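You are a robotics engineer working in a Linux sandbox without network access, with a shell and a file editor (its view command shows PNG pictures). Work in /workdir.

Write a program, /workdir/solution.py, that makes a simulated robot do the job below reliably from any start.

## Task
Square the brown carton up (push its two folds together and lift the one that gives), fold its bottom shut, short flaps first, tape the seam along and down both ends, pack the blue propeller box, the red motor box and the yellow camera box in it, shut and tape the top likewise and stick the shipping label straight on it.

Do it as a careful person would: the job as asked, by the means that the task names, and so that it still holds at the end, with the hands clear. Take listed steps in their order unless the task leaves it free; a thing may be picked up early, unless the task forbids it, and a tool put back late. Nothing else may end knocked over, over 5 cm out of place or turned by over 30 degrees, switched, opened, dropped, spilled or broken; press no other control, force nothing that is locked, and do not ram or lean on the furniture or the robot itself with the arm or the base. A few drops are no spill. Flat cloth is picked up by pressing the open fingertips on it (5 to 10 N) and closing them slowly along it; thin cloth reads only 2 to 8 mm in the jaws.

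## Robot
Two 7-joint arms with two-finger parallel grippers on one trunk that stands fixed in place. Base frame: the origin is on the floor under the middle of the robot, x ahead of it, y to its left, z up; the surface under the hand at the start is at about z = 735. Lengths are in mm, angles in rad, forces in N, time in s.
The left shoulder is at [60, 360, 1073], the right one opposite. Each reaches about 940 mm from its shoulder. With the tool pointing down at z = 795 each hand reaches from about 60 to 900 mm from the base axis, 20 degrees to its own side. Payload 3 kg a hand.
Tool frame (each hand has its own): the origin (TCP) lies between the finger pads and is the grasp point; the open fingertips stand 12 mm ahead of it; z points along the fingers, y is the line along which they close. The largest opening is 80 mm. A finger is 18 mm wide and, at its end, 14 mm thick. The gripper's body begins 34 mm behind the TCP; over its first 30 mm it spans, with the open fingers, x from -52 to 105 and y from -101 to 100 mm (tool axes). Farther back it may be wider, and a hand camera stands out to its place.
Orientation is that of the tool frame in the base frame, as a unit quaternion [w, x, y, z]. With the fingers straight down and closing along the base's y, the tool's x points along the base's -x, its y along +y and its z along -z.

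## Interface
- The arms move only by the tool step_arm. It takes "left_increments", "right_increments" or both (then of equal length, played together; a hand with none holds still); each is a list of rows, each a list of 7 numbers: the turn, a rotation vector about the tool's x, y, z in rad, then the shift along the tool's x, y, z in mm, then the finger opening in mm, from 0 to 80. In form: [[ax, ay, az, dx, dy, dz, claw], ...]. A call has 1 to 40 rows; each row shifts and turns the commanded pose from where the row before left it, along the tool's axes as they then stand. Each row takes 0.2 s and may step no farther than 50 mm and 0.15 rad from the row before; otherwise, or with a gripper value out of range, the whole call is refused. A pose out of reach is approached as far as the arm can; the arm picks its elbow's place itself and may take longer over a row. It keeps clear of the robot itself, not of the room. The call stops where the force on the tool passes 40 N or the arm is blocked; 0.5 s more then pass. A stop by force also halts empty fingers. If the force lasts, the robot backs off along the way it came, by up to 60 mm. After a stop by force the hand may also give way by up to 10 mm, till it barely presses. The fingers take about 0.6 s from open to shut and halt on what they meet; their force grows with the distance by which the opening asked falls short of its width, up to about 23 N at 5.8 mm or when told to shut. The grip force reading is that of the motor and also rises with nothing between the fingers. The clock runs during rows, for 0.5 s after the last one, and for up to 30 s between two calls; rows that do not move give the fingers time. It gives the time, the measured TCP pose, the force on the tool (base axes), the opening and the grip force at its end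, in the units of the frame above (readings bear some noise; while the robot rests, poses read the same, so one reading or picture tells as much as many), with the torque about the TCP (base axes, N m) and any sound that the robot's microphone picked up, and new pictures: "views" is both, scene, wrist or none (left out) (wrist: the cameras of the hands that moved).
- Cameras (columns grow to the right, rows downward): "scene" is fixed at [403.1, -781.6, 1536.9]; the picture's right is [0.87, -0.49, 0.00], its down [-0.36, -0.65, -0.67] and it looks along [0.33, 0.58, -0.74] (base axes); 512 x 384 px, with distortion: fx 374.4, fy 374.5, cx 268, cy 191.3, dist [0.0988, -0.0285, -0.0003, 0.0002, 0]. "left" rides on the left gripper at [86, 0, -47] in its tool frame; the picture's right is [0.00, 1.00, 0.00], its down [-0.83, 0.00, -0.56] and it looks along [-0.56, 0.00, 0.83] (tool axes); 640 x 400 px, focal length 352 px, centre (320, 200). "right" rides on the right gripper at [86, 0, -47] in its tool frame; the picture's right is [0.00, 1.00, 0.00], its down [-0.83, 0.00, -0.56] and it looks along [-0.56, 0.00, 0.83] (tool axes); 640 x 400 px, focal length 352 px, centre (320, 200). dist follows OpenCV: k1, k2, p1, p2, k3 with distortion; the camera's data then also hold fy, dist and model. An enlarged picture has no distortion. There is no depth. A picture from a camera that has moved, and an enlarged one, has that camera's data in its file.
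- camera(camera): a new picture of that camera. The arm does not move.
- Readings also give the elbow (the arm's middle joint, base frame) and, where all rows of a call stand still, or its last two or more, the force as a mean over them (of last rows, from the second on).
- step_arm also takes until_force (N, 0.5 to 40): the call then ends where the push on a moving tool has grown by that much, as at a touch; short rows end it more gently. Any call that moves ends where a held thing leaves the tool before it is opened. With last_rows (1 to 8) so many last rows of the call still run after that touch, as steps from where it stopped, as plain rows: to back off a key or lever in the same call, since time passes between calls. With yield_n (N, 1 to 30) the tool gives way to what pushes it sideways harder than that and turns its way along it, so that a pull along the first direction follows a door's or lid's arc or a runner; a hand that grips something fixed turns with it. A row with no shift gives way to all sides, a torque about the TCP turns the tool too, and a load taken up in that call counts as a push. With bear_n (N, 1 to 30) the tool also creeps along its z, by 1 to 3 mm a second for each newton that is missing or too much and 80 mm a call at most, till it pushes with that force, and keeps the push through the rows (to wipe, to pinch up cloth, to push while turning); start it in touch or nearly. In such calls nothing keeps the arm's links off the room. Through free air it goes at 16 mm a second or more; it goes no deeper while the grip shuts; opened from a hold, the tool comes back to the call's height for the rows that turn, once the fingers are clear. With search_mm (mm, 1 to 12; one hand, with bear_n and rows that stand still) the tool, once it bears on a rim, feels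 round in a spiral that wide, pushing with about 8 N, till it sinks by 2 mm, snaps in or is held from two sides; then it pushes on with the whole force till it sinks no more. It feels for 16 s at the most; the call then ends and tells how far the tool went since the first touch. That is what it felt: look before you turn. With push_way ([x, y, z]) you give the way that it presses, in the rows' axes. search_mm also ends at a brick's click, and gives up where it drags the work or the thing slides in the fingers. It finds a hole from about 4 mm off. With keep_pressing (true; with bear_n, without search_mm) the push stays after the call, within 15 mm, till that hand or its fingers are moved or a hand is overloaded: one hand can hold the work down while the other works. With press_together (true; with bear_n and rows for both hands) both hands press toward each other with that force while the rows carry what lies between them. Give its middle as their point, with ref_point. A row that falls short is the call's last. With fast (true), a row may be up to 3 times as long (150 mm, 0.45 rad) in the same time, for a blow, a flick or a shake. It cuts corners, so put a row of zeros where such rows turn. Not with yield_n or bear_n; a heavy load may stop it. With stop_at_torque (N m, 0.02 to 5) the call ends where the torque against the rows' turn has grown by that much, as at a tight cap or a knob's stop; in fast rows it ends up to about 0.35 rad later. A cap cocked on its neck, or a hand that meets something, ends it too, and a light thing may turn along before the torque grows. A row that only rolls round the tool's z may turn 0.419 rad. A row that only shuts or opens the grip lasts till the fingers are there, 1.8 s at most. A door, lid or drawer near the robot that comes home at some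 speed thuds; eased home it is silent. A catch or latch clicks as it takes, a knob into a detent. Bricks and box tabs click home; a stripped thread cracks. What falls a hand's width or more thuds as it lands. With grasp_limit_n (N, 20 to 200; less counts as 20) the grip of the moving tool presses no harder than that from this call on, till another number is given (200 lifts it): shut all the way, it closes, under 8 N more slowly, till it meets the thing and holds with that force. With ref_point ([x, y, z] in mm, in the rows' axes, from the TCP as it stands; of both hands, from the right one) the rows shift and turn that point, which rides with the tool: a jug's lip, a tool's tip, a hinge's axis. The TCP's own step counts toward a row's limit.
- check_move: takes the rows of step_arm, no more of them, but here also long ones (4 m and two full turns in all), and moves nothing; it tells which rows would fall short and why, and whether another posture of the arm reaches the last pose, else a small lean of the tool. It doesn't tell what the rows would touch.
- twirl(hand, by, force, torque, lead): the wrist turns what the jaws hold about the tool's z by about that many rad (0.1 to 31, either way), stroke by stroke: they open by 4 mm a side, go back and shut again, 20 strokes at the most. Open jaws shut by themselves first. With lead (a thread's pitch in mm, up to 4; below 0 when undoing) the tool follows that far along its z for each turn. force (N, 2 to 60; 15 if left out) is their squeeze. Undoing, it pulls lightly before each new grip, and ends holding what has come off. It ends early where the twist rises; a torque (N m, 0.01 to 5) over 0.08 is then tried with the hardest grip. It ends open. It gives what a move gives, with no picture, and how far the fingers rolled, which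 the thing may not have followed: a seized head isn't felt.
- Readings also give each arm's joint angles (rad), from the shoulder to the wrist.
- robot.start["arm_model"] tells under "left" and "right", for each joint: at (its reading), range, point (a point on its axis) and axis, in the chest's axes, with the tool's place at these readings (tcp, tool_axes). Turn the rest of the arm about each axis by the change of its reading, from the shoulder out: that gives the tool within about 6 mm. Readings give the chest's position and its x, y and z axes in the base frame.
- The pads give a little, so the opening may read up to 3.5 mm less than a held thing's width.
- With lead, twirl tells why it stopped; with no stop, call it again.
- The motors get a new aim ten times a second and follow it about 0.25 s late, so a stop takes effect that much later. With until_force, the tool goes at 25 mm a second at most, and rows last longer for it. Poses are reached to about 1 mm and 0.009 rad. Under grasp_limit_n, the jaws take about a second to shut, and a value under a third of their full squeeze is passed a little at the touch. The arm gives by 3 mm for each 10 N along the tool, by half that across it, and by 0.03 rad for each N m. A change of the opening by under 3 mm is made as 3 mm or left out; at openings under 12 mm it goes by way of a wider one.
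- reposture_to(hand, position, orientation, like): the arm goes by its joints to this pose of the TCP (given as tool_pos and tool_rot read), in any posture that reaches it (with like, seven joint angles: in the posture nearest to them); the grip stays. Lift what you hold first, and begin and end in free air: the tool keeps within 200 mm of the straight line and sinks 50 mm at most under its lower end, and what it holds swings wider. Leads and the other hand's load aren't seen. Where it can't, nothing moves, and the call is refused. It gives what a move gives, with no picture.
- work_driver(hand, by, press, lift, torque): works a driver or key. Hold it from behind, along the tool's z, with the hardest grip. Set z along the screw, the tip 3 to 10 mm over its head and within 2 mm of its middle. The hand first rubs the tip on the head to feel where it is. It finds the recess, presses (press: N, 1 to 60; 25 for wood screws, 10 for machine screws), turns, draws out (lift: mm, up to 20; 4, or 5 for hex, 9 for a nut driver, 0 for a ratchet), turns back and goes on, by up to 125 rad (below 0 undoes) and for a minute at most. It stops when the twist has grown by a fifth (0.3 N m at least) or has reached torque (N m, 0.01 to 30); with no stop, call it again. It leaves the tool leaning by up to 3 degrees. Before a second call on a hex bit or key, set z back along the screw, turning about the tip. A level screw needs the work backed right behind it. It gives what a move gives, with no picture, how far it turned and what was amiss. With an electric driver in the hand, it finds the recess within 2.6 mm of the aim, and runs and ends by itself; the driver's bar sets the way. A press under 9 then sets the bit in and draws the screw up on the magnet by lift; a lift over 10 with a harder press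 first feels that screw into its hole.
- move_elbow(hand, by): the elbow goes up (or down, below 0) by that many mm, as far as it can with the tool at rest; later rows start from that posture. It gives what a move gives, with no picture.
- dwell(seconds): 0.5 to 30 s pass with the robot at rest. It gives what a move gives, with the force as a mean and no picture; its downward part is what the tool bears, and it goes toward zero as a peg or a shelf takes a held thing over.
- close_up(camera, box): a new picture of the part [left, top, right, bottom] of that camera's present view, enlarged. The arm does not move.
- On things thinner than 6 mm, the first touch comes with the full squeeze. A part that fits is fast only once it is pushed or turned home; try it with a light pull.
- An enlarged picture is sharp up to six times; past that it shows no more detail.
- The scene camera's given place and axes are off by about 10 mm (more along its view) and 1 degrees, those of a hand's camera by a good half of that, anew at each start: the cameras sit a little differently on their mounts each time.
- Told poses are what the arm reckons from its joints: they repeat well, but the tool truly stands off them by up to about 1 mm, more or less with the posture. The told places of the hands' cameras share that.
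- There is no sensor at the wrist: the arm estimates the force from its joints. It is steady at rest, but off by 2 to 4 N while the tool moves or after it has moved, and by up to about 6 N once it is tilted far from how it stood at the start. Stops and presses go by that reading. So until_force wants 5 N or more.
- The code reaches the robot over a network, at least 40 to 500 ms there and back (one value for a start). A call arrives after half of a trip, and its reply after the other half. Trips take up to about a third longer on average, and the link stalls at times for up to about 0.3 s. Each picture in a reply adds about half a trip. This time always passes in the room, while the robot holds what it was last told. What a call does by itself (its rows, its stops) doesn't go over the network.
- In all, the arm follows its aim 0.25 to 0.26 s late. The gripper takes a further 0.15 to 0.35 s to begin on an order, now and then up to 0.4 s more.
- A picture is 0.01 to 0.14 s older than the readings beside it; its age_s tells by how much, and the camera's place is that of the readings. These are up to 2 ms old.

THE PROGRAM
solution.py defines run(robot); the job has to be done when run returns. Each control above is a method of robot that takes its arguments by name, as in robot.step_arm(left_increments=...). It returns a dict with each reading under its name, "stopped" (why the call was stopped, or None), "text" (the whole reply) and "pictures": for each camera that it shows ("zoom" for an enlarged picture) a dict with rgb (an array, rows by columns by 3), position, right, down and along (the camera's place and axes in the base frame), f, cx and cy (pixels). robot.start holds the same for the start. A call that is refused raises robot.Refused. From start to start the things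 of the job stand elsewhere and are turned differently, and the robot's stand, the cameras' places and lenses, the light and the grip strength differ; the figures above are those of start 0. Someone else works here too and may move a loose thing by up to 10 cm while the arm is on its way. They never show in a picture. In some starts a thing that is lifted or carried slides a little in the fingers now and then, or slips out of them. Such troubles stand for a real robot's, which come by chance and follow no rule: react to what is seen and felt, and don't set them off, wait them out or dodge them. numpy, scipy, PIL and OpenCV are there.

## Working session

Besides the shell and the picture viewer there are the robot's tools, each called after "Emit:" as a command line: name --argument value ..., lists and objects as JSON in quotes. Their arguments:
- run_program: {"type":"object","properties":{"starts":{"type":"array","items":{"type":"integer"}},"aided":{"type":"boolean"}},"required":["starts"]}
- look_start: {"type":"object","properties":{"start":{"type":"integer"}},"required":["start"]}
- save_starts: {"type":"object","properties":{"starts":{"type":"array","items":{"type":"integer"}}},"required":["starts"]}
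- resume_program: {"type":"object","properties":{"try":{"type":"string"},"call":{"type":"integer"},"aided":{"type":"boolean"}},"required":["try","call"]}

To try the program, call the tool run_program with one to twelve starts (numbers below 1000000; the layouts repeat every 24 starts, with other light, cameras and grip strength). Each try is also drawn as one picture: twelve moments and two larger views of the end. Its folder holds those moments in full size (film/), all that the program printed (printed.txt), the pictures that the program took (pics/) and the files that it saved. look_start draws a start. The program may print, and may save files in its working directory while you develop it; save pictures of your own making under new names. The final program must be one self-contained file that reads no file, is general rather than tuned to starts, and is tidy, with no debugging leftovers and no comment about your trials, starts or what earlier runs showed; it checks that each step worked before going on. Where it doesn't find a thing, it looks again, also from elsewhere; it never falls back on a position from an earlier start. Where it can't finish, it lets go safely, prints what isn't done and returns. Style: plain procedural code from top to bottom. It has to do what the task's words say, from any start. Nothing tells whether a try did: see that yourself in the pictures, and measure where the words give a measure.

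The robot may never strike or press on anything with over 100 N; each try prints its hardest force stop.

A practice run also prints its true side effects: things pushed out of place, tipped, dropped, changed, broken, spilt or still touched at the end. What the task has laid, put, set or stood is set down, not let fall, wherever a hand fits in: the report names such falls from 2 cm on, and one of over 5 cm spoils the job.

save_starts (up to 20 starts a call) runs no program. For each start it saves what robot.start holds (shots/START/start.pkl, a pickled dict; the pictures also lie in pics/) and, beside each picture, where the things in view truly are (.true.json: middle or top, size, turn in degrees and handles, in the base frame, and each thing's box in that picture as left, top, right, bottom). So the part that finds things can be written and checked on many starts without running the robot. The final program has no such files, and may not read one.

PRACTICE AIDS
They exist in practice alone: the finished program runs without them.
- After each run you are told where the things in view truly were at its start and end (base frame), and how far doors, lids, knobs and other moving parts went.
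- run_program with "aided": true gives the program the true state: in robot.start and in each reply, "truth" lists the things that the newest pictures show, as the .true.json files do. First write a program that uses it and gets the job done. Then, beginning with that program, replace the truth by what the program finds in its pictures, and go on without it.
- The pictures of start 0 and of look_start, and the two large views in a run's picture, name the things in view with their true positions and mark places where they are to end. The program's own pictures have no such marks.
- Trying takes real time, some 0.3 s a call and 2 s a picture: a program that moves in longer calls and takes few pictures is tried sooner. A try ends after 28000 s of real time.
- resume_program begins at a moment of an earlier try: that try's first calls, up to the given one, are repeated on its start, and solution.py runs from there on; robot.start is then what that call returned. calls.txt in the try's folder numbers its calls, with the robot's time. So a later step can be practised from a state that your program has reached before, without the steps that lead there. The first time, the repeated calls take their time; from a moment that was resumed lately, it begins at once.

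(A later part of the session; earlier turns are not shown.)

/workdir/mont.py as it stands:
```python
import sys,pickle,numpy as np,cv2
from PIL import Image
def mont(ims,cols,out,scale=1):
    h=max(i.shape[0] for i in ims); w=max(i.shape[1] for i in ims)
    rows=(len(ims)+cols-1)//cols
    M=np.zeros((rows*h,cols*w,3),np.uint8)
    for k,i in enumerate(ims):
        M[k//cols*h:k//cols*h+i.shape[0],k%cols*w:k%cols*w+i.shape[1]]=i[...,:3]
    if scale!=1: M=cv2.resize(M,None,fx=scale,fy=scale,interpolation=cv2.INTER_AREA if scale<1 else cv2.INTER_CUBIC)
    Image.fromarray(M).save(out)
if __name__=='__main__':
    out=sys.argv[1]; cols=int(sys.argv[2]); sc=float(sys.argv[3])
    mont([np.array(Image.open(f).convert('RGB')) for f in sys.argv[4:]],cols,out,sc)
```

```bash
cd /workdir && cat src/5carton.py src/6seal.py
```

```text
# ---------------------------------------------------------------- squaring the carton

def look_at_flat(guess):
    middle = placed(guess[None], vec(0, -85, TABLE)[None])[0, 0]

    def finder(picture):
        place = find_carton(picture, FLAT, guess, 45, 20, least=.6)
        return find_carton(picture, FLAT, guess, 130, 35) if place is None else place

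    S.carton = seek('right', 'the carton', finder, around(middle, 430))


def drag_carton():
    """Slide the flat carton to the front of the table, where both hands reach it."""
    def pressing(place, height):
        return placed(place[None], vec(0, -105, height)[None])[0, 0], rot(Z, place[2]) @ DOWN, 80

    travel(over=S.clear, left=REST['left'])
    look_at_flat(S.carton)
    for attempt in range(6):
        way = S.lying - S.carton
        if np.linalg.norm(way[:2]) < 14 and abs(way[2]) < 4:
            return
        way[:2] += unit(way[:2]) * 6
        travel(over=820, right=pressing(S.carton, 775))
        go('right', pressing(S.carton, 754), step=6)
        go('right', pressing(S.carton + way * vec(.35, .5, .15), 754), pressing(S.carton + way, 754), step=12, turn=3)
        go('right', pressing(S.carton + way, 790), step=18)
        look_at_flat(S.lying)
    raise Trouble('the flat carton could not be brought into reach')


def square_up():
    """Push the two folds together and swing the one that gives up; the right hand keeps the carton square."""
    fold, _, left = axes(S.carton)
    fold, Rc = fold + left * 120, rot(Z, S.carton[2])

    def stop(angle, squeeze):
        return fold + left * (max(9, 52 - 60 * cos(angle) / sin(angle)) - squeeze) + Z * 15, Rc @ frame(-Z, Y), 50

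    def catch(angle, squeeze):
        R = Rc @ rot(X, 6) @ DOWN
        corner = fold + left * (squeeze - 240 - 170 * cos(angle)) + Z * (170 * sin(angle) + 7.7 * cos(angle) + 2)
        return corner - Z * 80 * sin(6) - R @ vec(0, -40, 12), R, 80

    travel(over=S.clear, left=shifted(stop(2, -12), Z * 20), right=shifted(catch(2, -12), Z * 20))
    move(left=[stop(2, -12)], right=[catch(2, -12)], step=5)
    stages = [(2, 15), (4, 15), (6, 14), (9, 10), (14, 6)] + [(angle, 5) for angle in (20, 30, 45, 53, 60, 70, 80, 90)]
    for part in (stages[:1], stages[1:3], stages[3:6], stages[6:]):
        move(left=[stop(*stage) for stage in part], right=[catch(*stage) for stage in part], step=6)
    go('left', shifted(S.aim['left'], left * 25), shifted(S.aim['left'], left * 60 + Z * 150))
    S.carton = vec(*(fold - left * 125)[:2], S.carton[2])

    def stepping(foot, side, tilt, opening):
        R = Rc @ rot(X, tilt) @ DOWN
        return foot - R @ vec(0, side * (opening / 2 + 7), 12), R, opening

    # One fingertip stays pressed on the roof while the other steps toward its middle.
    foot = S.aim['right'][0] + S.aim['right'][1] @ vec(0, 47, 12) - Z * 2
    openings = range(80, 15, -8)
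    go('right', stepping(foot, 1, -7, 80), *[stepping(foot, 1, -7, o) for o in [*openings, 16, 16]], turn=3)
    foot = foot - left * 30
    go('right', stepping(foot, -1, 7, 16), *[stepping(foot, -1, 7, o) for o in [*openings[::-1], 80, 80]],
       stepping(foot - Z * 6, -1, 0, 80), turn=3)


def true_up():
    """Look into the lying carton and slide its roof until the walls stand plumb."""
    middle, ahead, _ = axes(S.carton, 820)

    def finder(picture):
        roof = find_carton(picture, ROOF, S.carton, 35, 10)
        return None if roof is None else (roof, find_rack(picture, roof))

    travel(over=S.clear, left=viewpoint(middle - ahead * 110 + Y * 190, 330, -20, 15))
    for attempt in range(3):
        roof, rack = seek('left', 'the squared carton', finder, around(middle - ahead * 90, 330, (-20, -35), 15), attempt > 0)
        left = axes(roof)[2]
        S.carton = roof - left * rack
        if abs(rack + 2) < 1.6:
            return
        go('right', shifted(S.aim['right'], -left * (rack + 2)), step=4)
    if abs(rack + 2) > 3:
        raise Trouble('the carton would not stand square')


def crease_bottom_short_flaps():
    """Fold the short flaps into the lying carton, so far that they spring back to a right angle."""
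    middle, ahead, left = axes(S.carton, 795)
    level = pointing(S.carton[2], 0)

    def pushing(side, angle):
        """The hand slants round the far flap's tip at first, and toward the end wall at last."""
        slant = np.interp(angle, (-15, 60, 90, 165), (-15 * (side < 0), 0, 0, 20 * side))
        arm = np.interp(angle, (0, 60, 110, 170), (70, 56, 47, 42))
        normal = left * side * cos(angle) - ahead * sin(angle)
        point = middle - ahead * (47 + arm * cos(angle)) + left * side * (118 - arm * sin(angle))
        return touching(point + 2 * normal, normal, rot(Z, slant) @ level)

    def outside(y):
        return middle - ahead * 160 + left * y, level

    near = vec(max(S.edge - 100, 390), S.carton[1] + 250, 940)
    travel(over=960, left=(near, rot(Z, -45) @ DOWN, 0))
    reposture((near, level), POSTURES['level'])
    go('left', outside(170))
    for side in (1, -1):
        start = pushing(side, -17)
        go('left', back_off(start, 34), start, step=25)
        if go('left', *[pushing(side, angle) for angle in np.linspace(0, 182, 16)], step=8, turn=4, until_force=24):
            raise Trouble('a short flap jammed')
        eased = shifted(pushing(side, 165), -ahead * 10)
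        go('left', eased, shifted(eased, -ahead * 60), outside(side * 60), step=15)
        go('right', shifted(S.aim['right'], left * 5 if side > 0 else Z * 40 - left * 10), step=8)


def stand_bottom_up():
    """Pinch the upper long flap and swing the carton on end."""
    S.clear = 1000
    S.carton = seek('right', 'the squared carton', lambda p: find_carton(p, ROOF, S.carton),
                    around(vec(*S.carton[:2], 910), 330, (90, 60, 0)))
    rest('right')
    middle, ahead, _ = axes(S.carton, 821.5)
    pinch, R = middle - ahead * 109 + Z * 87, pointing(S.carton[2], 0, -90)

    def carrying(share, lift):
        tip = 90 * min(share, 1)
        spin = (S.standing[2] + 90 - S.carton[2]) * share / 2
        Q = rot(Z, spin + S.carton[2]) @ rot(Y, tip) @ rot(Z, -S.carton[2])
        spot = S.carton[:2] + (S.standing[:2] - S.carton[:2]) * share / 2
        return vec(*spot, TABLE + 137 * sin(tip) + 87 * cos(tip) + lift) + Q @ (pinch - middle), Q @ R

    go('left', (pinch - ahead * 75, R, 50))
    go('left', (pinch, R), step=15)
    if not 1 < grip('left', 0) < 7:
        raise Trouble('the long flap was missed')
    go('left', *[carrying(share, 20) for share in np.linspace(0, 2, 13)], step=25)
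    go('left', carrying(2, 0), step=5)
    grip('left', 30)
    go('left', shifted(S.aim['left'], Z * 60))
    S.carton, S.clear, S.erect = S.standing.copy(), SAFE, True


def look_at_carton(edges, z, here=False):
    guess = S.carton
    views = around(vec(*guess[:2], z), 400, guess[2] + vec(90, 60, 0), 15)
    S.carton = seek('right', 'the carton', lambda p: find_carton(p, edges, guess, 110, 25), views, here)

# ---------------------------------------------------------------- shutting and taping

SIDES = {'left': 1, 'right': -1}


def on_long_flap(hand, top, angle, arm, pitch, face=1):
    """Shut fingertips on the outer (or, with face -1, inner) face of the long flap on the hand's side."""
    middle, _, left = axes(S.carton, top - 2)
    out = left * SIDES[hand]
    normal = face * (out * cos(angle) + Z * sin(angle))
    point = middle + out * 86.5 + arm * (Z * cos(angle) - out * sin(angle)) + 2 * normal
    return touching(point, normal, pointing(S.carton[2] - 90 * SIDES[hand] - 12 * (hand == 'left'), pitch))


def reach_across(goals, height, posture='across'):
    """Bring both hands from their own sides to their goals, with the left arm in a posture that suits."""
    middle, _, left = axes(S.carton, height)
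    reposture((middle + left * 210, *goals['left'][1:]), POSTURES[posture])
    travel(over=height - 60, **goals)


def fold_long_flaps(top, start):
    """Crease both long flaps from the sides, right down, so that they spring back no more than half way."""
    def arcs(*angles):
        return {hand: [on_long_flap(hand, top, angle, 58, 32) for angle in angles] for hand in HANDS}

    reach_across({hand: back_off(path[0], 45) for hand, path in arcs(start - 12).items()}, top + 190)
    move(**arcs(start - 12), step=15)
    move(**arcs(*np.linspace(start, 85, 9)), step=10)
    move(**{hand: [shifted(path[0], -Z * 13)] for hand, path in arcs(85).items()}, step=4)
    tr()
    move(**{hand: path + [back_off(path[-1], 70)] for hand, path in arcs(65, 40).items()}, step=15)


def hold_shut(top):
    """Press both long flaps shut near one end with the left hand's open fingers, and see where the seam lies."""
    def pressing(z, opening):
        middle, ahead, _ = axes(S.carton, top + z + 12)
        return middle - ahead * 85, rot(Z, S.carton[2]) @ DOWN, opening

    travel(over=top + 110, right=viewpoint(vec(*S.carton[:2], top - 20), 400, S.carton[2] + 90, 15))
    reposture(shifted(pressing(140, 80), axes(S.carton)[2] * 110), POSTURES['down'])
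    for attempt in range(3):
        look_at_carton(standing_edges(top, -42), top - 20, here=True)
        go('left', pressing(130, 80), pressing(80, 80))
        go('left', pressing(30, 80), pressing(22, 40), step=6)
        if not go('left', pressing(-9, 40), step=6, until_force=35) and pose('left')[0][2] < top + 16:
            return look_at_carton(shut_edges(top), top - 20, here=True)
        go('left', pressing(130, 40), step=20)
    raise Trouble('the long flaps would not go shut')


def on_gun(middle, u, w, opening=0):
    """The right hand's grip on the tape gun whose nose points along u and whose roll stands out along w.

    The hand leans back so far that the handle's end bears on it and the heavy nose cannot droop.
    """
    return middle - u * 40 - w * 17, rot(w, -18.5) @ frame(-np.cross(u, w), -u), opening


def rolling(point, ahead, tilt):
    """The grip that puts the gun's roller at a point, nose down and its handle tilted back from 'ahead'."""
    u, w = ahead * sin(tilt) - Z * cos(tilt), ahead * cos(tilt) + Z * sin(tilt)
    return on_gun(point - u * 141.5 + w * 50.5, u, w)


def at_gun_rest(opening=0):
    return on_gun(*axes(S.gun, 764), opening)


def look_for_gun(here=False):
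    S.gun = seek('right', 'the tape gun', find_gun, around(vec(*S.gun[:2], 780) - X * 40, 330, lean=12), here)


def take_gun():
    look_for_gun()
    for attempt in range(4):
        before = S.gun
        travel(over=900, right=shifted(at_gun_rest(60), Z * 150))
        look_for_gun(here=True)
        if np.linalg.norm(S.gun[:2] - before[:2]) > 15:
            continue
        S.gun_home = S.gun if S.gun_home is None else S.gun_home
        grasp = at_gun_rest(60)
        travel(over=900, right=shifted(grasp, Z * 45))
        if not go('right', grasp, step=12, until_force=12) and 18 < grip('right', 0) < 26:
            go('right', shifted(at_gun_rest(), Z * 40), step=12)
            return
        grip('right', 60)
        go('right', shifted(S.aim['right'], Z * 100))
    raise Trouble('the tape gun could not be picked up')


def put_gun_back():
    S.gun = S.gun_home
    place = at_gun_rest()
    go('right', shifted(place, Z * 170), shifted(place, Z * 20))
    go('right', shifted(place, Z), step=6)
    grip('right', 60)
    go('right', shifted(S.aim['right'], Z * 130))


def tape_seam(top):
    """Roll tape up the far end, along the seam and down the near end, and cut it."""
    middle, ahead, left = axes(S.carton, top)

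    def roller(x, z, tilt, y=0):
        return rolling(middle + ahead * x + left * y + Z * z, ahead, tilt)

    end = 123.3
    for attempt in range(4):
        take_gun()
        try:
            go('right', shifted(S.aim['right'], Z * 130), roller(60, 60, 30, -230), roller(end - 30, 40, 8, -60),
               roller(end + 30, 22, 8), roller(end + 30, -53, 8), step=30, turn=6)
            break
        except Slipped:
            grip('right', 80)
    go('right', roller(end + 14, -53, 8), step=10)
    go('right', roller(end - 5, -53, 8), roller(end - 5, -53, 8), step=4)
    go('right', roller(end - 9, -25, 8), roller(end - 10, -5, 8), step=4)
    go('right', roller(end - 8, 11, 8), roller(end - 10, 12, 8), roller(end - 11, 7, 8), step=4)
    go('right', roller(end - 20, 7, 8), roller(end - 55, 7, 8), step=6)
    holder = touching(middle + ahead * 25 + left * 50, Z, rot(Z, S.carton[2]) @ rot(X, -12) @ DOWN)
    go('left', shifted(S.aim['left'], Z * 18), shifted(S.aim['left'], Z * 35 - ahead * 20 + left * 40),
       shifted(S.aim['left'], Z * 50 + left * 230), step=25)
    go('right', roller(40, 6, 12), roller(-13, 6, 25), roller(-63, 6, 40), roller(20 - end, 5, 50), roller(10 - end, 5, 55), step=8)
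    travel(over=top + 70, left=shifted(holder, Z * 15))
    go('left', shifted(holder, -Z * 10), step=5)
    go('right', roller(-end - 10, 5, 60), roller(-end - 14, 0, 70), roller(-end - 14, -8, 85), step=5, turn=4)
    go('right', roller(-end + 1, -8, 85), roller(-end + 1, -8, 85), step=4)
    go('right', roller(-end + 1, -60, 85), step=5)
    go('right', roller(-end - 4, -60, 60), roller(-end - 4, -60, 38), step=10, turn=4)
    move(right=[roller(-end - 30, -58, 44), roller(-end - 35, 40, 35), roller(-60, 60, 30, -250)],
         left=[shifted(holder, -Z * 10), shifted(holder, Z * 30 + left * 60), shifted(holder, Z * 90 + left * 200)], step=25)


def taping_place():
    """Where the carton will stand: on the table, clear of its neighbours and within reach of both hands."""
    needs = [grid(np.linspace(-125, 125, 11), vec(-95, 100), TABLE), grid(vec(125, 160), vec(-35, 0, 35), TABLE),
             grid(np.linspace(-102, 102, 7), vec(130, 170, 210), TABLE), grid(vec(-45, 45), vec(250, 300, 350), TABLE)]
    points = np.vstack([need.reshape(-1, 3) for need in needs])     # the carton, the gun's nose and the left hand

    def margins(place):
        middle, ahead, left = axes(place, BOTTOM)
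        p, R, _ = rolling(middle - ahead * 137, ahead, 80)
        return vec(place[0] - S.edge - 100, S.edge + 200 - place[0], place[1] - S.gun[1] - 290,
                   gap(placed(place[None], points)[0], [feeder()]) - 10,
                   np.linalg.norm(p - 207 * R[:, 2] - SHOULDER['right']) - 265,
                   800 - reach('right', *rolling(middle + ahead * 160, ahead, 8)[:2]),
                   775 - reach('left', middle + left * 50, DOWN))

    places = np.stack(np.meshgrid(np.arange(580, 700, 6.), np.arange(-210, -80, 10.), np.arange(0, 29, 4.)), -1)
    return min(places.reshape(-1, 3),
               key=lambda place: np.exp(-margins(place) / 8).sum() + abs(place[2]) / 100 + abs(place[1] + 130) / 300)


def shows_tape(picture, origin, along, across, stretch):
    """Whether the middle of a face differs in colour from its sides all along a stretch."""
    points = origin + np.linspace(*stretch, 10)[:, None, None] * along + vec(-44, -11, 11, 44)[:, None] * across
    colours = sample(cv2.GaussianBlur(shades(picture), (0, 0), 1.5), project(picture, points))
    contrast = np.linalg.norm(colours[:, 1:3].mean(1) - colours[:, ::3].mean(1), axis=1)
    S.qq.append(np.sort(contrast)[:2].round(2))
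    return np.sum(contrast < .06) < 2


def is_taped(top):
    """Look at the seam and at both ends."""
    S.qq = []
    travel(over=top + 130, left=REST['left'], right=viewpoint(vec(*S.carton[:2], top - 20), 400, S.carton[2] + 90, 15))
    look_at_carton(shut_edges(top), top - 20, here=True)
    middle, ahead, left = axes(S.carton, top)
    taped = shows_tape(photograph('right'), middle, ahead, left, (-110, 110))
    for end, spin, lean in ((1, 180, 18), (-1, 0, 0)):
        R = rot(Z, S.carton[2] + spin) @ rot(Y, lean) @ DOWN
        travel(over=top + 110, right=(middle + ahead * end * 225 + Z * 130 - R @ vec(86, 0, -47), R, 80))
        taped &= shows_tape(photograph('right'), middle + ahead * end * 123, -Z, left, (12, 48))
    return taped


def shut_bottom():
    fold_long_flaps(BOTTOM, 0)
    hold_shut(BOTTOM)


def tape_bottom():
    tape_seam(BOTTOM)
```

```bash
cd /workdir && cat src/7pack.py src/dev.py build.sh terse.sh
```

```text
# ---------------------------------------------------------------- turning over and packing

def turn_over():
    """Take the carton between both hands by its long walls and turn it end over end."""
    def holding(turn, place, z, clearance):
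        middle, _, left = axes(place, z)
        ways = {}
        for hand, side in SIDES.items():
            R = rot(left, turn - 180) @ pointing(place[2] - 90 * side, -14 * cos(turn))
            ways[hand] = middle + left * side * (88.3 + clearance + 9 * abs(left @ R @ X)) - R @ Z * 12, R, 80
        return ways

    def through(*stops, **options):
        move(**{hand: [holding(*stop)[hand] for stop in stops] for hand in HANDS}, **options)

    start, goal = S.carton, S.standing
    travel(over=1040, right=holding(180, start, 1040, 60)['right'])
    go('right', *[holding(turn, start, 1040, 60)['right'] for turn in range(150, -1, -30)])
    reach_across(holding(0, start, 1020, 45), 1080, 'across, rolled')
    through((0, start, 851, 30), (0, start, 851, 10))
    through((0, start, 851, -6), step=4)
    if (force('left') - force('right')) @ axes(start)[2] < 10:
        raise Trouble('the carton is not between the hands')
    through((0, start, 915, -6), step=15)
    through(*[(turn, start + (goal - start) * turn / 180, 915, -6) for turn in range(15, 181, 15)], turn=6)
    through((180, goal, 822, -6), step=18)
    through((180, goal, 807, -6), (180, goal, 807, 8), step=4)
    through((180, goal, 830, 40), (180, goal, 960, 60))
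    S.carton, S.clear = goal.copy(), 985


def slide(goal, spread):
    """Take the upright carton by its right long flap, which is spread by this angle, and slide it to a place."""
    def pinching(place, arm, opening):
        middle, ahead, left = axes(place, TOP - 1)
        R = rot(ahead, spread) @ rot(Z, place[2]) @ DOWN
        return middle - left * 86.5 - R @ Z * arm, R, opening

    start = S.carton
    travel(over=990, right=pinching(start, 120, 50))
    go('right', pinching(start, 66, 50), step=15)
    if not 1 < grip('right', 0) < 7:
        raise Trouble('the long flap was missed')
    go('right', *[pinching(start + (goal - start) * share, 66, 0) for share in np.linspace(0, 1, 7)], step=15, turn=5)
    grip('right', 40)
    go('right', pinching(goal, 125, 40))
    S.carton = goal.copy()


def spread_long_flaps():
    """Bend the long top flaps outward, so that a hand fits in between them."""
    def arcs(*angles):
        return {hand: [on_long_flap(hand, TOP, angle, 68, 45, -1) for angle in angles] for hand in HANDS}

    reach_across({hand: shifted(path[0], Z * 60) for hand, path in arcs(24).items()}, 1030)
    move(**arcs(24, 12, 0, -15, -30, -45, -60, -75, -88, -97), step=10)
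    move(**{hand: path + [shifted(path[-1], Z * 70)] for hand, path in arcs(-70, -50, -30).items()}, step=15)
    rest('right')
    reposture((vec(*(axes(S.carton)[0] + axes(S.carton)[2] * 220)[:2], 1040), DOWN, 80), POSTURES['down'])


# How far to the left of the seam each box goes. The blue one lies across the floor and the others lie on it,
# so that all of them are clear of the short flaps' sweep.
PACKING = {'blue': 0, 'red': 40, 'yellow': -36}


def shows_inside(picture, colour, z):
    """Whether a box's colour shows within the carton's walls."""
    points = placed(S.carton[None], grid(np.arange(-110, 110, 3.), np.arange(-80, 80, 3.), z).reshape(-1, 3))[0]
    pixels = project(picture, points)
    seen = sample(colour_mask(picture, colour), pixels) * in_view(picture, pixels)
    S.q = seen.sum() * 9
    return seen.sum() * 9 > 400


def lower_in(colour, hold, top):
    """Set the held box down in the carton, its top at this height; False if something is in its way."""
    middle, _, left = axes(S.carton)
    goal = held_at(vec(*(middle + left * PACKING[colour])[:2], S.carton[2] + 90), top, hold)
    travel(over=S.clear, left=(vec(*goal[0][:2], 965), goal[1]))
    blocked = go('left', shifted(goal, -Z), step=8, until_force=12) and pose('left')[0][2] > goal[0][2] + 12
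    if not blocked:
        let_go(colour)
    go('left', (vec(*goal[0][:2], S.clear), goal[1]), step=25)
    return not blocked


def pack(colour, floor):
    """Put a box into the carton, on top of what reaches up to this floor, and tell how high it stands."""
    for attempt in range(5):
        put_aside(colour)
        try:
            hold = take_box(colour, True)
            if hold is None:
                continue
            top = floor + S.boxes[colour][1][2]
            for _ in range(3):
                look_at_carton(OPEN, TOP)
                rest('right')
                if lower_in(colour, hold, top):
                    break
                travel(over=S.clear, left=(vec(*S.boxes[colour][0][:2], S.clear), S.aim['left'][1]))
            else:
                raise Trouble(f'the {colour} box does not go into the carton')
        except Slipped:
            top = floor
        travel(over=S.clear, left=viewpoint(vec(*S.carton[:2], TOP), 250, S.carton[2] - 45, 15))
        if shows_inside(photograph('left'), colour, floor + 30):
            del S.boxes[colour]
            return top
        look_for_box(colour)
    raise Trouble(f'the {colour} box could not be packed')


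def pack_boxes():
    floor = pack('blue', 738.5)
    pack('red', floor)
    pack('yellow', floor)


def crease_top_short_flaps():
    """Fold both short flaps in, and pinch them against the end walls so that they spring back to a right angle."""
    middle, ahead, _ = axes(S.carton, 847)

    def hands(*stops):
        """Each stop is how far out the hands stand, the height of the fingertips and their opening."""
        return {hand: [(middle - ahead * side * out + Z * z, rot(Z, S.carton[2] - 90 * side) @ rot(Y, 8) @ DOWN, opening)
                       for out, z, opening in stops] for hand, side in SIDES.items()}

    travel(over=960, **{hand: path[0] for hand, path in hands((157, 110, 0)).items()})
    move(**hands((157, 62, 0)), step=20)
    move(**hands((135, 62, 0), (130, 59, 20), (128, 52, 43), (126, 42, 60), (125.5, 30, 74), (125.5, 16, 80), (125.5, 3, 80)), step=4)
    move(**hands((125.5, -34, 80)), step=8)
    move(**hands(*[(out, -34, opening) for out, opening in ((122, 60), (119, 40), (117, 26), (116.5, 14)) for _ in range(3)]))
    move(**hands((117, -34, 40), (120, -34, 70), (122, -34, 70), (125, 10, 70), (135, 50, 70), (140, 110, 70)), step=15)

# ================================================================ DEV ONLY
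import pickle, os, time
from PIL import Image
np.set_printoptions(suppress=True,precision=2,linewidth=200)
D=SimpleNamespace(n=0,k=0,T={},pics=[],verbose=True,tag='')
def log(*a):
    with open('log.txt','a') as f: print(*a,file=f)
def I(v): return '('+','.join('%d'%round(float(x)) for x in v)+')'
def truth(r,show=True):
    for t in r.get('truth') or []: D.T[t['name']]=t
    Q={t['name'].replace('brown carton','').strip():t for t in r.get('truth') or []}
    s=' '.join('%s=%.0f'%(''.join(w[0] for w in n.split()[:-1])+n.split()[-1][0].upper(),t['now']) for n,t in sorted(Q.items()) if 'now' in t and abs(t['now'])>1.5 and n not in('back wall','right wall'))
    c=Q.get('')
    g=Q.get('red tape gun')
    if g and g['centre'][2]>770:
        p,R=pose('right'); s+=' gun'+I((np.array(g['centre'])-p)@R)+' t%.0f'%(g['tilt']-np.degrees(np.arccos(-R[2,2])))
    s+=''.join(' '+n for n in Q if 'tape' in n and n!='red tape gun')
    w=([I([*c['centre'],c['yaw'],c['tilt']])] if c else [])+s.split(); old=getattr(D,'w',set())
    if show and Q: log('    T',*[x for x in w if x not in old]); D.w=set(w)
class Spy:
    def __init__(s,r): s.r=r; s.start=r.start; s.Refused=r.Refused
    def __getattr__(s,name):
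        f=getattr(s.r,name)
        def call(**kw):
            r=f(**kw); D.n+=1
            if name=='camera':
                r['pictures'][kw['camera']]['opening']=S.now.get(kw['camera']+'_grip_width',0)
                truth(r,False); D.pics.append((D.n,kw['camera'],r['pictures'][kw['camera']],r.get('truth')))
            elif 'left_tool_pos' in r and D.verbose:
                o='#%d'%D.n
                for h in HANDS:
                    if h+'_increments' in kw or kw.get('hand')==h:
                        p=np.array(r[h+'_tool_pos']); q=np.array(r[h+'_joint angles']); lo,hi=np.array(RANGE).T; m=np.minimum(q-lo,hi-q)
                        o+=' %s%s e%s F%s g%.0f'%(h[0],I(p),I(p-S.aim[h][0]),I(r[h+'_contact_force']),r[h+'_grip_width'])+(' M%.2f gf%.0f'%(np.array(r[h+'_torque'])@pose(h)[1][:,2],r[h+'_grip_force']) if 19<r[h+'_grip_width']<33 and h=='right' else '')+(' j%d!%.2f'%(m.argmin()+1,m.min()) if m.min()<.15 else '')+(' '+str(q.round(1)).replace(' ',',').replace(',,',',') if getattr(D,'q','')==h else '')
                x=[l for l in r['text'].split('\n') if not l.startswith(('left','right','time','chest','stopped','stops so')) and l]
                log(o,(r['stopped'] or '')[:90],' '.join(x)[:150])
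            return r
        return call
RANGE=[[-2.86234, 2.86234], [-1.72788, 1.72788], [-2.86234, 2.86234], [0.10472, 3.03687], [-2.86234, 2.86234], [-0.57596, 3.12414], [-3.64774, 2.07694]]
def snap(P=None,size=250,cam='scene'):
    D.k+=1; name='s%02d'%D.k; R=S.robot.r
    if P is None: r=R.camera(camera=cam); pic=r['pictures'][cam]
    else:
        if not hasattr(D,'scene'):
            D.scene=R.start.get('pictures',{}).get('scene')
            if D.scene is None: D.scene=R.camera(camera=cam)['pictures'][cam]; D.n+=1
        pic=D.scene; d=np.array(P)-pic['position']; z=d@pic['along']; u=pic['cx']+pic['f']*(d@pic['right'])/z; v=pic['cy']+pic['f']*(d@pic['down'])/z
        hh=size*pic['f']/z; H,W=pic['rgb'].shape[:2]
        r=R.close_up(camera=cam,box=[int(max(0,u-hh*W/H)),int(max(0,v-hh)),int(min(W,u+hh*W/H)),int(min(H,v+hh))]); pic=r['pictures']['zoom']
    D.n+=1; Image.fromarray(pic['rgb']).save(name+'.png'); log('   snap',name); truth(r); return pic
def tr(): truth(S.robot.r.camera(camera='scene')); D.n+=1
def thing(n):
    t=D.T.get(n); log('    ',n,t and {k:v for k,v in t.items() if k in('centre','yaw','tilt')}); return t
def joints(): log('    q',*[np.round(S.now[h+'_joint angles'],2) for h in HANDS])
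def mark(name):
    log('== %s call %d t=%.0f'%(name,D.n,S.now['time_s']))
    pickle.dump(({k:v for k,v in vars(S).items() if k not in('robot','now')},D.n,D.T,getattr(D,'scene',None)),open('mark_%s.pkl'%name,'wb'))
def restore(path):
    st,D.n,D.T,sc=pickle.load(open(path,'rb')); vars(S).update(st)
    if sc is not None: D.scene=sc
def dump(): pickle.dump((D.pics,{k:v for k,v in vars(S).items() if k not in('robot','now')}),open('pics.pkl','wb'))
def check():
    T=D.T
    def e(p,t,dy=0,per=360): return np.round(vec(p[0]-t['centre'][0],p[1]-t['centre'][1],wrap(p[2]-t['yaw']-dy,per)),1)
    o=['edge',round(S.edge),'end',S.end]
    for c,nm in(('blue','blue propeller box'),('red','red motor box'),('yellow','yellow camera box')):
        if nm in T and c in S.boxes: o+=[c,I(S.boxes[c][0]),e(S.boxes[c][0],T[nm],0,180)]
    if 'shipping label' in T: o+=['label',e(S.label,T['shipping label'],90)]
    if 'red tape gun' in T: o+=['gun',I(S.gun),e(S.gun,T['red tape gun'])]
    log(*o)
def ctruth():
    T=D.T; a,b=T.get('brown carton'),T.get('brown carton back wall')
    log('   carton est',np.round(S.carton,1),'q%.2f'%np.mean(S.q),'true front',a and (a['centre'],a['yaw']),'back',b and b['centre'])
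def stages(robot,names,start=None):
    begin(Spy(robot))
    if start: restore(start)
    try:
        for n in names:
            (globals()[n] if isinstance(n,str) else n)()
            if isinstance(n,str):
                if D.verbose: tr()
                ctruth(); mark(n)
                if n in('survey','clear_the_table'): check()
    except Exception as e:
        import traceback; log('FAIL',repr(e),[(f.name,f.lineno) for f in traceback.extract_tb(e.__traceback__)][1:]); joints(); snap()
    dump()
def tracing(fn):
    """run fn with every multi-waypoint go split up and traced"""
    global go
    old=go
    def g(hand,*ws,**o):
        for w in ws:
            r=old(hand,w,**o); tr()
            if r: break
        return r
    go=g
    try: fn()
    finally: go=old
def sn(): snap(vec(*S.carton[:2],860),260)
def after(fn):
    """run fn with the truth logged after every move"""
    global move
    old=move
    def g(*a,**o):
        r=old(*a,**o); tr(); return r
    move=g
    try: fn()
    finally: move=old
def ends(top):
    """montage of the carton's far end, top and near end, rectified"""
    m,a,l=axes(S.carton,top); v=D.verbose; D.verbose=False; out=[]
    def rect(pic,o,ex,ey,w,h):
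        g=o+np.arange(-w,w,.7)[None,:,None]*ex+np.arange(-h,h,.7)[:,None,None]*ey
        return sample(pic['rgb'],project(pic,g))
    travel(over=top+140,left=REST['left'],right=(m+a*195-l*150+Z*110,rot(Z,S.carton[2]+130)@rot(Y,-12)@DOWN,80))
    p=photograph('right'); out.append(rect(p,m+a*123.3-Z*35,l,-Z,70,50)); out.append(rect(p,m+a*60,l,a,70,70))
    travel(over=top+140,right=(m-a*135-l*60+Z*150,rot(Z,S.carton[2]+20)@rot(Y,-12)@DOWN,80))
    q=photograph('right'); out.append(rect(q,m-a*60,l,a,70,70)); out.append(rect(q,m-a*123.3-Z*35,-l,-Z,70,50))
    H=max(o.shape[0] for o in out); D.k+=1
    Image.fromarray(np.hstack([np.pad(o,((0,H-o.shape[0]),(0,4),(0,0))) for o in out])).save('s%02d.png'%D.k); D.verbose=v
#!/bin/bash
# build.sh [devrun.py]: final = src/[1-9]*.py ; dev = final + dev.py + run override on stdin
cd /workdir; cat src/[1-9]*.py > solution.py
if [ "$1" = dev ]; then cat src/dev.py - >> solution.py; fi
python3 -m py_compile solution.py
#!/bin/bash
# joins T lines onto the move lines
R=${1:-$(ls -d runs/*/ | tail -1)}; python3 - $R <<'P'
import sys,re
o=[]
for l in open(sys.argv[1]+'/log.txt'):
    l=l.rstrip()
    if l.startswith('    T') and o: o[-1]+=' |'+l[5:]
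    else: o.append(l)
import os
for l in o[-int(os.environ.get('N',70)):]: print(re.sub(' +',' ',l)[:int(os.environ.get('W',190))])
P
python3 mont.py v/a.png ${C:-2} ${Z:-1} $(ls $R/s[0-9]*.png) 2>/dev/null; date
```

```bash
cd /workdir && ls runs/080_start19 runs/080_start19/pics | tail -40; tail -45 runs/080_start19/log.txt | cut -c1-200; cat off.py; grep -n "label" runs/035*/log.txt | head -20
```

```text
runs/080_start19/pics:
353_scene.json
353_scene.png
360_scene.json
360_scene.png
362_scene.json
362_scene.png
364_scene.json
364_scene.png
366_scene.json
366_scene.png
368_right.json
368_right.png
370_scene.json
370_scene.png
372_scene.json
372_scene.png
374_scene.json
374_scene.png
375_right.json
375_right.png
376_scene.json
376_scene.png
379_right.json
379_right.png
381_right.json
381_right.png
383_right.json
383_right.png
413_right.json
413_right.png
414_right.json
414_right.png
417_right.json
417_right.png
419_right.json
419_right.png
421_scene.json
421_scene.png
    T (637,-210,787,-158,90) btF=70 ftF=70 rtF=92
#312 l(521,-163,852) e(0,-1,9) F(-2,2,17) g39  
    T btF=90 ftF=90
    T
   carton est [ 600.6 -131.5   21.4] q0.76 true front ([637.0, -210.0, 787.0], -158.0) back [567.0, -51.0, 787.0]
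== longs call 315 t=772
#316 r(504,-485,1001) e(0,0,2) F(1,0,3) g80  
#317 r(504,-485,999) e(0,0,0) F(2,0,3) g80  
#319 r(632,-507,914) e(0,0,0) F(1,0,2) g60  
#321 r(506,-485,999) e(0,0,0) F(2,0,1) g80  
#323 r(633,-507,808) e(0,1,-1) F(2,-1,2) g60  
#324 r(632,-507,764) e(0,0,0) F(1,-2,4) g60  
#325 r(632,-507,764) e(0,0,0) F(0,-2,4) g22 M-0.10 gf20  
#326 r(632,-508,803) e(-1,0,-1) F(1,-2,-3) g22 M0.17 gf20  
#327 r(751,-72,972) e(0,0,1) F(0,-2,-2) g22 M0.18 gf20  
#328 r(736,-78,972) e(0,0,1) F(0,-2,-3) g22 M0.40 gf20  
#329 r(719,-86,973) e(1,0,1) F(3,1,-4) g23 M-0.62 gf20  heard: rip, snap, rip, snap, rip, snap, rip, snap
#330 r(714,-86,1021) e(1,1,2) F(4,-1,-5) g24 M-0.33 gf20  heard: snap, rip, rip
#331 r(713,-88,1038) e(0,0,7) F(2,-1,8) g22 M0.34 gf20  heard: rip
#332 r(672,-104,1038) e(1,-1,7) F(3,0,7) g22 M-0.09 gf20  heard: rip
#333 l(436,53,893) e(-1,0,0) F(1,0,1) g40  
#334 r(395,-213,990) e(21,7,13) F(2,0,1) g23 M-0.22 gf20  heard: rip, rip, rip, rip
#335 r(375,-220,979) e(0,0,2) F(1,0,0) g23 M-0.14 gf20  heard: rip
#336 l(604,-74,870) e(-1,-1,0) F(0,0,0) g0  
#337 l(604,-74,853) e(0,-1,9) F(-5,4,17) g0  
#338 r(306,-247,884) e(-1,0,2) F(1,-1,-3) g22 M0.41 gf19 j4!0.11  
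#339 r(319,-242,884) e(-3,0,3) F(-8,-4,-4) g24 M0.84 gf20 j4!0.14  heard: rip
#340 r(319,-242,832) e(-2,-1,2) F(-6,-4,-1) g24 M0.67 gf20  heard: rip, snap, rip
#341 r(402,-210,946) e(-1,-1,2) F(-1,1,-5) g24 M0.35 gf20  
#342 l(532,113,943) e(0,0,-1) F(0,0,0) g0 r(578,-410,1075) e(-1,-2,1) F(-1,0,-4) g23 M0.43 gf20  heard: snap
#343 r(629,-508,785) e(-2,-1,1) F(1,1,-2) g22 M0.35 gf20  
#344 r(630,-508,766) e(-1,-1,0) F(-1,-1,-2) g22 M-0.07 gf20  
#345 r(630,-508,766) e(-1,-1,1) F(1,-1,1) g60  
#346 r(629,-508,896) e(-1,-1,1) F(1,-1,2) g60  
#347 l(421,301,1088) e(1,1,-2) F(0,-1,0) g80 r(667,-305,1085) e(-1,-3,2) F(0,-1,2) g80  
#348 l(420,300,1090) e(0,0,0) F(1,-1,-1) g80  
#349 r(669,-303,1082) e(1,0,0) F(2,-1,2) g80  
#352 r(741,-59,897) e(-1,0,-2) F(0,0,2) g80  
#353 r(742,-59,899) e(1,-1,0) F(1,1,1) g80  
#355 r(469,-173,924) e(1,0,1) F(2,0,2) g80  
True [array([0.5, 0.5], dtype=float32), array([0.31, 0.31], dtype=float32), array([0.31, 0.31], dtype=float32)]
FAIL OutOfReach('a pose is out of reach') [('tape', 1399), ('ends', 1392), ('travel', 220), ('move', 147)]
    q [ 0.37 -0.6  -0.19  2.59 -0.11  1.14  0.26] [-0.04  1.29  1.14  0.45 -0.92  1.77 -2.1 ]
   snap s01
    T (634,-196,787,-157,90) ltF=91
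import glob,pickle,time,sys
for f in sorted(glob.glob('/workdir/src/[1-9]*.py')): exec(open(f).read())
np.set_printoptions(suppress=True,precision=2,linewidth=200)
def load(path,opening=80):
    pics,st=pickle.load(open(path+'/pics.pkl','rb')); T={}
    for *_,t in pics:
        for x in t or []: T[x['name']]=x
    S.mount={h:np.zeros(6) for h in HANDS}
    return [dict(dict(opening=opening),**{**p,'hand':c,'truth':{x['name']:x for x in t or []},'n':n}) for n,c,p,t in pics],T,st
def show(ims,cols=3,sc=1,out='v/a.png'):
    ims=list(ims)+[0*ims[0]]*(-len(ims)%cols)
    cv2.imwrite(out,cv2.resize(np.vstack([np.hstack(ims[i:i+cols]) for i in range(0,len(ims),cols)]),None,fx=sc,fy=sc,interpolation=cv2.INTER_AREA)[...,::-1])
def draw(p,edges,place,im=None,col=(0,255,0)):
    im=p['rgb'].copy() if im is None else im
    for e in edges:
        a,b=project(p,placed(vec(*place)[None],np.array(e[:2]))[0]); cv2.line(im,tuple((a*16).astype(int)),tuple((b*16).astype(int)),col,1,cv2.LINE_AA,4)
    return im
def err(p,t,dy=0,per=360): return None if p is None else (p-vec(*t['centre'][:2],0)+Z*(wrap(p[2]-t['yaw']-dy,per)-p[2])).round(1)
def ortho(p,place,z,xr,yr,res=.4,st=20):
    xs,ys=np.arange(*xr,res),np.arange(yr[1],yr[0],-res); G=grid(xs,ys,z).swapaxes(0,1); W=placed(vec(*place)[None],G.reshape(-1,3))[0].reshape(G.shape)
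    o=sample(p['rgb'],project(p,W)).copy(); g=o.copy()
    if st:
        for v in range(-600,600,st): cv2.line(g,(int((v-xs[0])/res),0),(int((v-xs[0])/res),3000),(0,255,0) if v else (0,0,255)); cv2.line(g,(0,int((ys[0]-v)/res)),(3000,int((ys[0]-v)/res)),(0,255,0) if v else (0,0,255))
    return cv2.addWeighted(o,.7,g,.3,0)
13:     shipping label {'centre': [672.0, -55.0, 941.0], 'size': [76.0, 114.0, 0.0], 'yaw': -104.0, 'tilt': 0, 'foot_top_z': [924.0, 959.0]}
17:     shipping label {'centre': [666.0, -54.0, 939.0], 'size': [76.0, 114.0, 0.0], 'yaw': -104.0, 'tilt': 6, 'foot_top_z': [924.0, 954.0]}
22:     shipping label {'centre': [664.0, -53.0, 937.0], 'size': [76.0, 114.0, 0.0], 'yaw': -104.0, 'tilt': 14, 'foot_top_z': [924.0, 951.0]}
27:     shipping label {'centre': [662.0, -53.0, 930.0], 'size': [76.0, 114.0, 0.0], 'yaw': -104.0, 'tilt': 1, 'foot_top_z': [924.0, 936.0]}
32:     shipping label {'centre': [661.0, -53.0, 924.0], 'size': [76.0, 114.0, 0.0], 'yaw': -104.0, 'tilt': 0, 'foot_top_z': [924.0, 924.0]}
37:     shipping label {'centre': [661.0, -53.0, 924.0], 'size': [76.0, 114.0, 0.0], 'yaw': -104.0, 'tilt': 0, 'foot_top_z': [924.0, 924.0]}
41:     shipping label {'centre': [661.0, -53.0, 924.0], 'size': [76.0, 114.0, 0.0], 'yaw': -104.0, 'tilt': 0, 'foot_top_z': [924.0, 924.0]}
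```

```bash
cd /workdir && R=runs/080_start19/pics; python3 mont.py v/a.png 3 0.8 $R/413_right.png $R/414_right.png $R/417_right.png $R/419_right.png $R/421_scene.png; ls runs/080_start19; cat runs/080_start19/printed.txt | tail -5; grep -n "snap\|rip" runs/063*/log.txt | cut -c1-160
```

```text
calls.txt
film
film.png
log.txt
mark_longs.pkl
pics
pics.pkl
printed.txt
s01.png
solution.py
23:#126 r(702,-88,1103) e(2,0,0) F(4,0,-6) g24 M-0.51 gf20  heard: rip, rip
25:#128 r(700,-88,1122) e(1,0,7) F(1,-2,8) g22 M0.44 gf20  heard: rip
27:#130 r(660,-106,1122) e(1,-1,7) F(2,0,9) g22 M0.11 gf21  heard: rip
31:#134 r(385,-221,1074) e(21,7,13) F(0,-2,-1) g23 M-0.07 gf20  heard: rip, rip, rip, rip
32:#135 r(365,-229,1063) e(0,-1,2) F(1,-1,-2) g23 M0.02 gf20  heard: rip
41:#144 r(309,-252,967) e(-2,-1,2) F(-8,-5,-2) g24 M0.85 gf20 j4!0.14  heard: rip
43:#146 r(309,-252,916) e(-2,-2,2) F(-5,-5,-4) g24 M0.78 gf20  heard: rip
55:#158 l(532,-13,1030) e(0,0,-1) F(0,-1,1) g0 r(573,-413,1159) e(0,-1,1) F(1,1,-5) g24 M0.30 gf20  heard: snap
69:   snap s01
```

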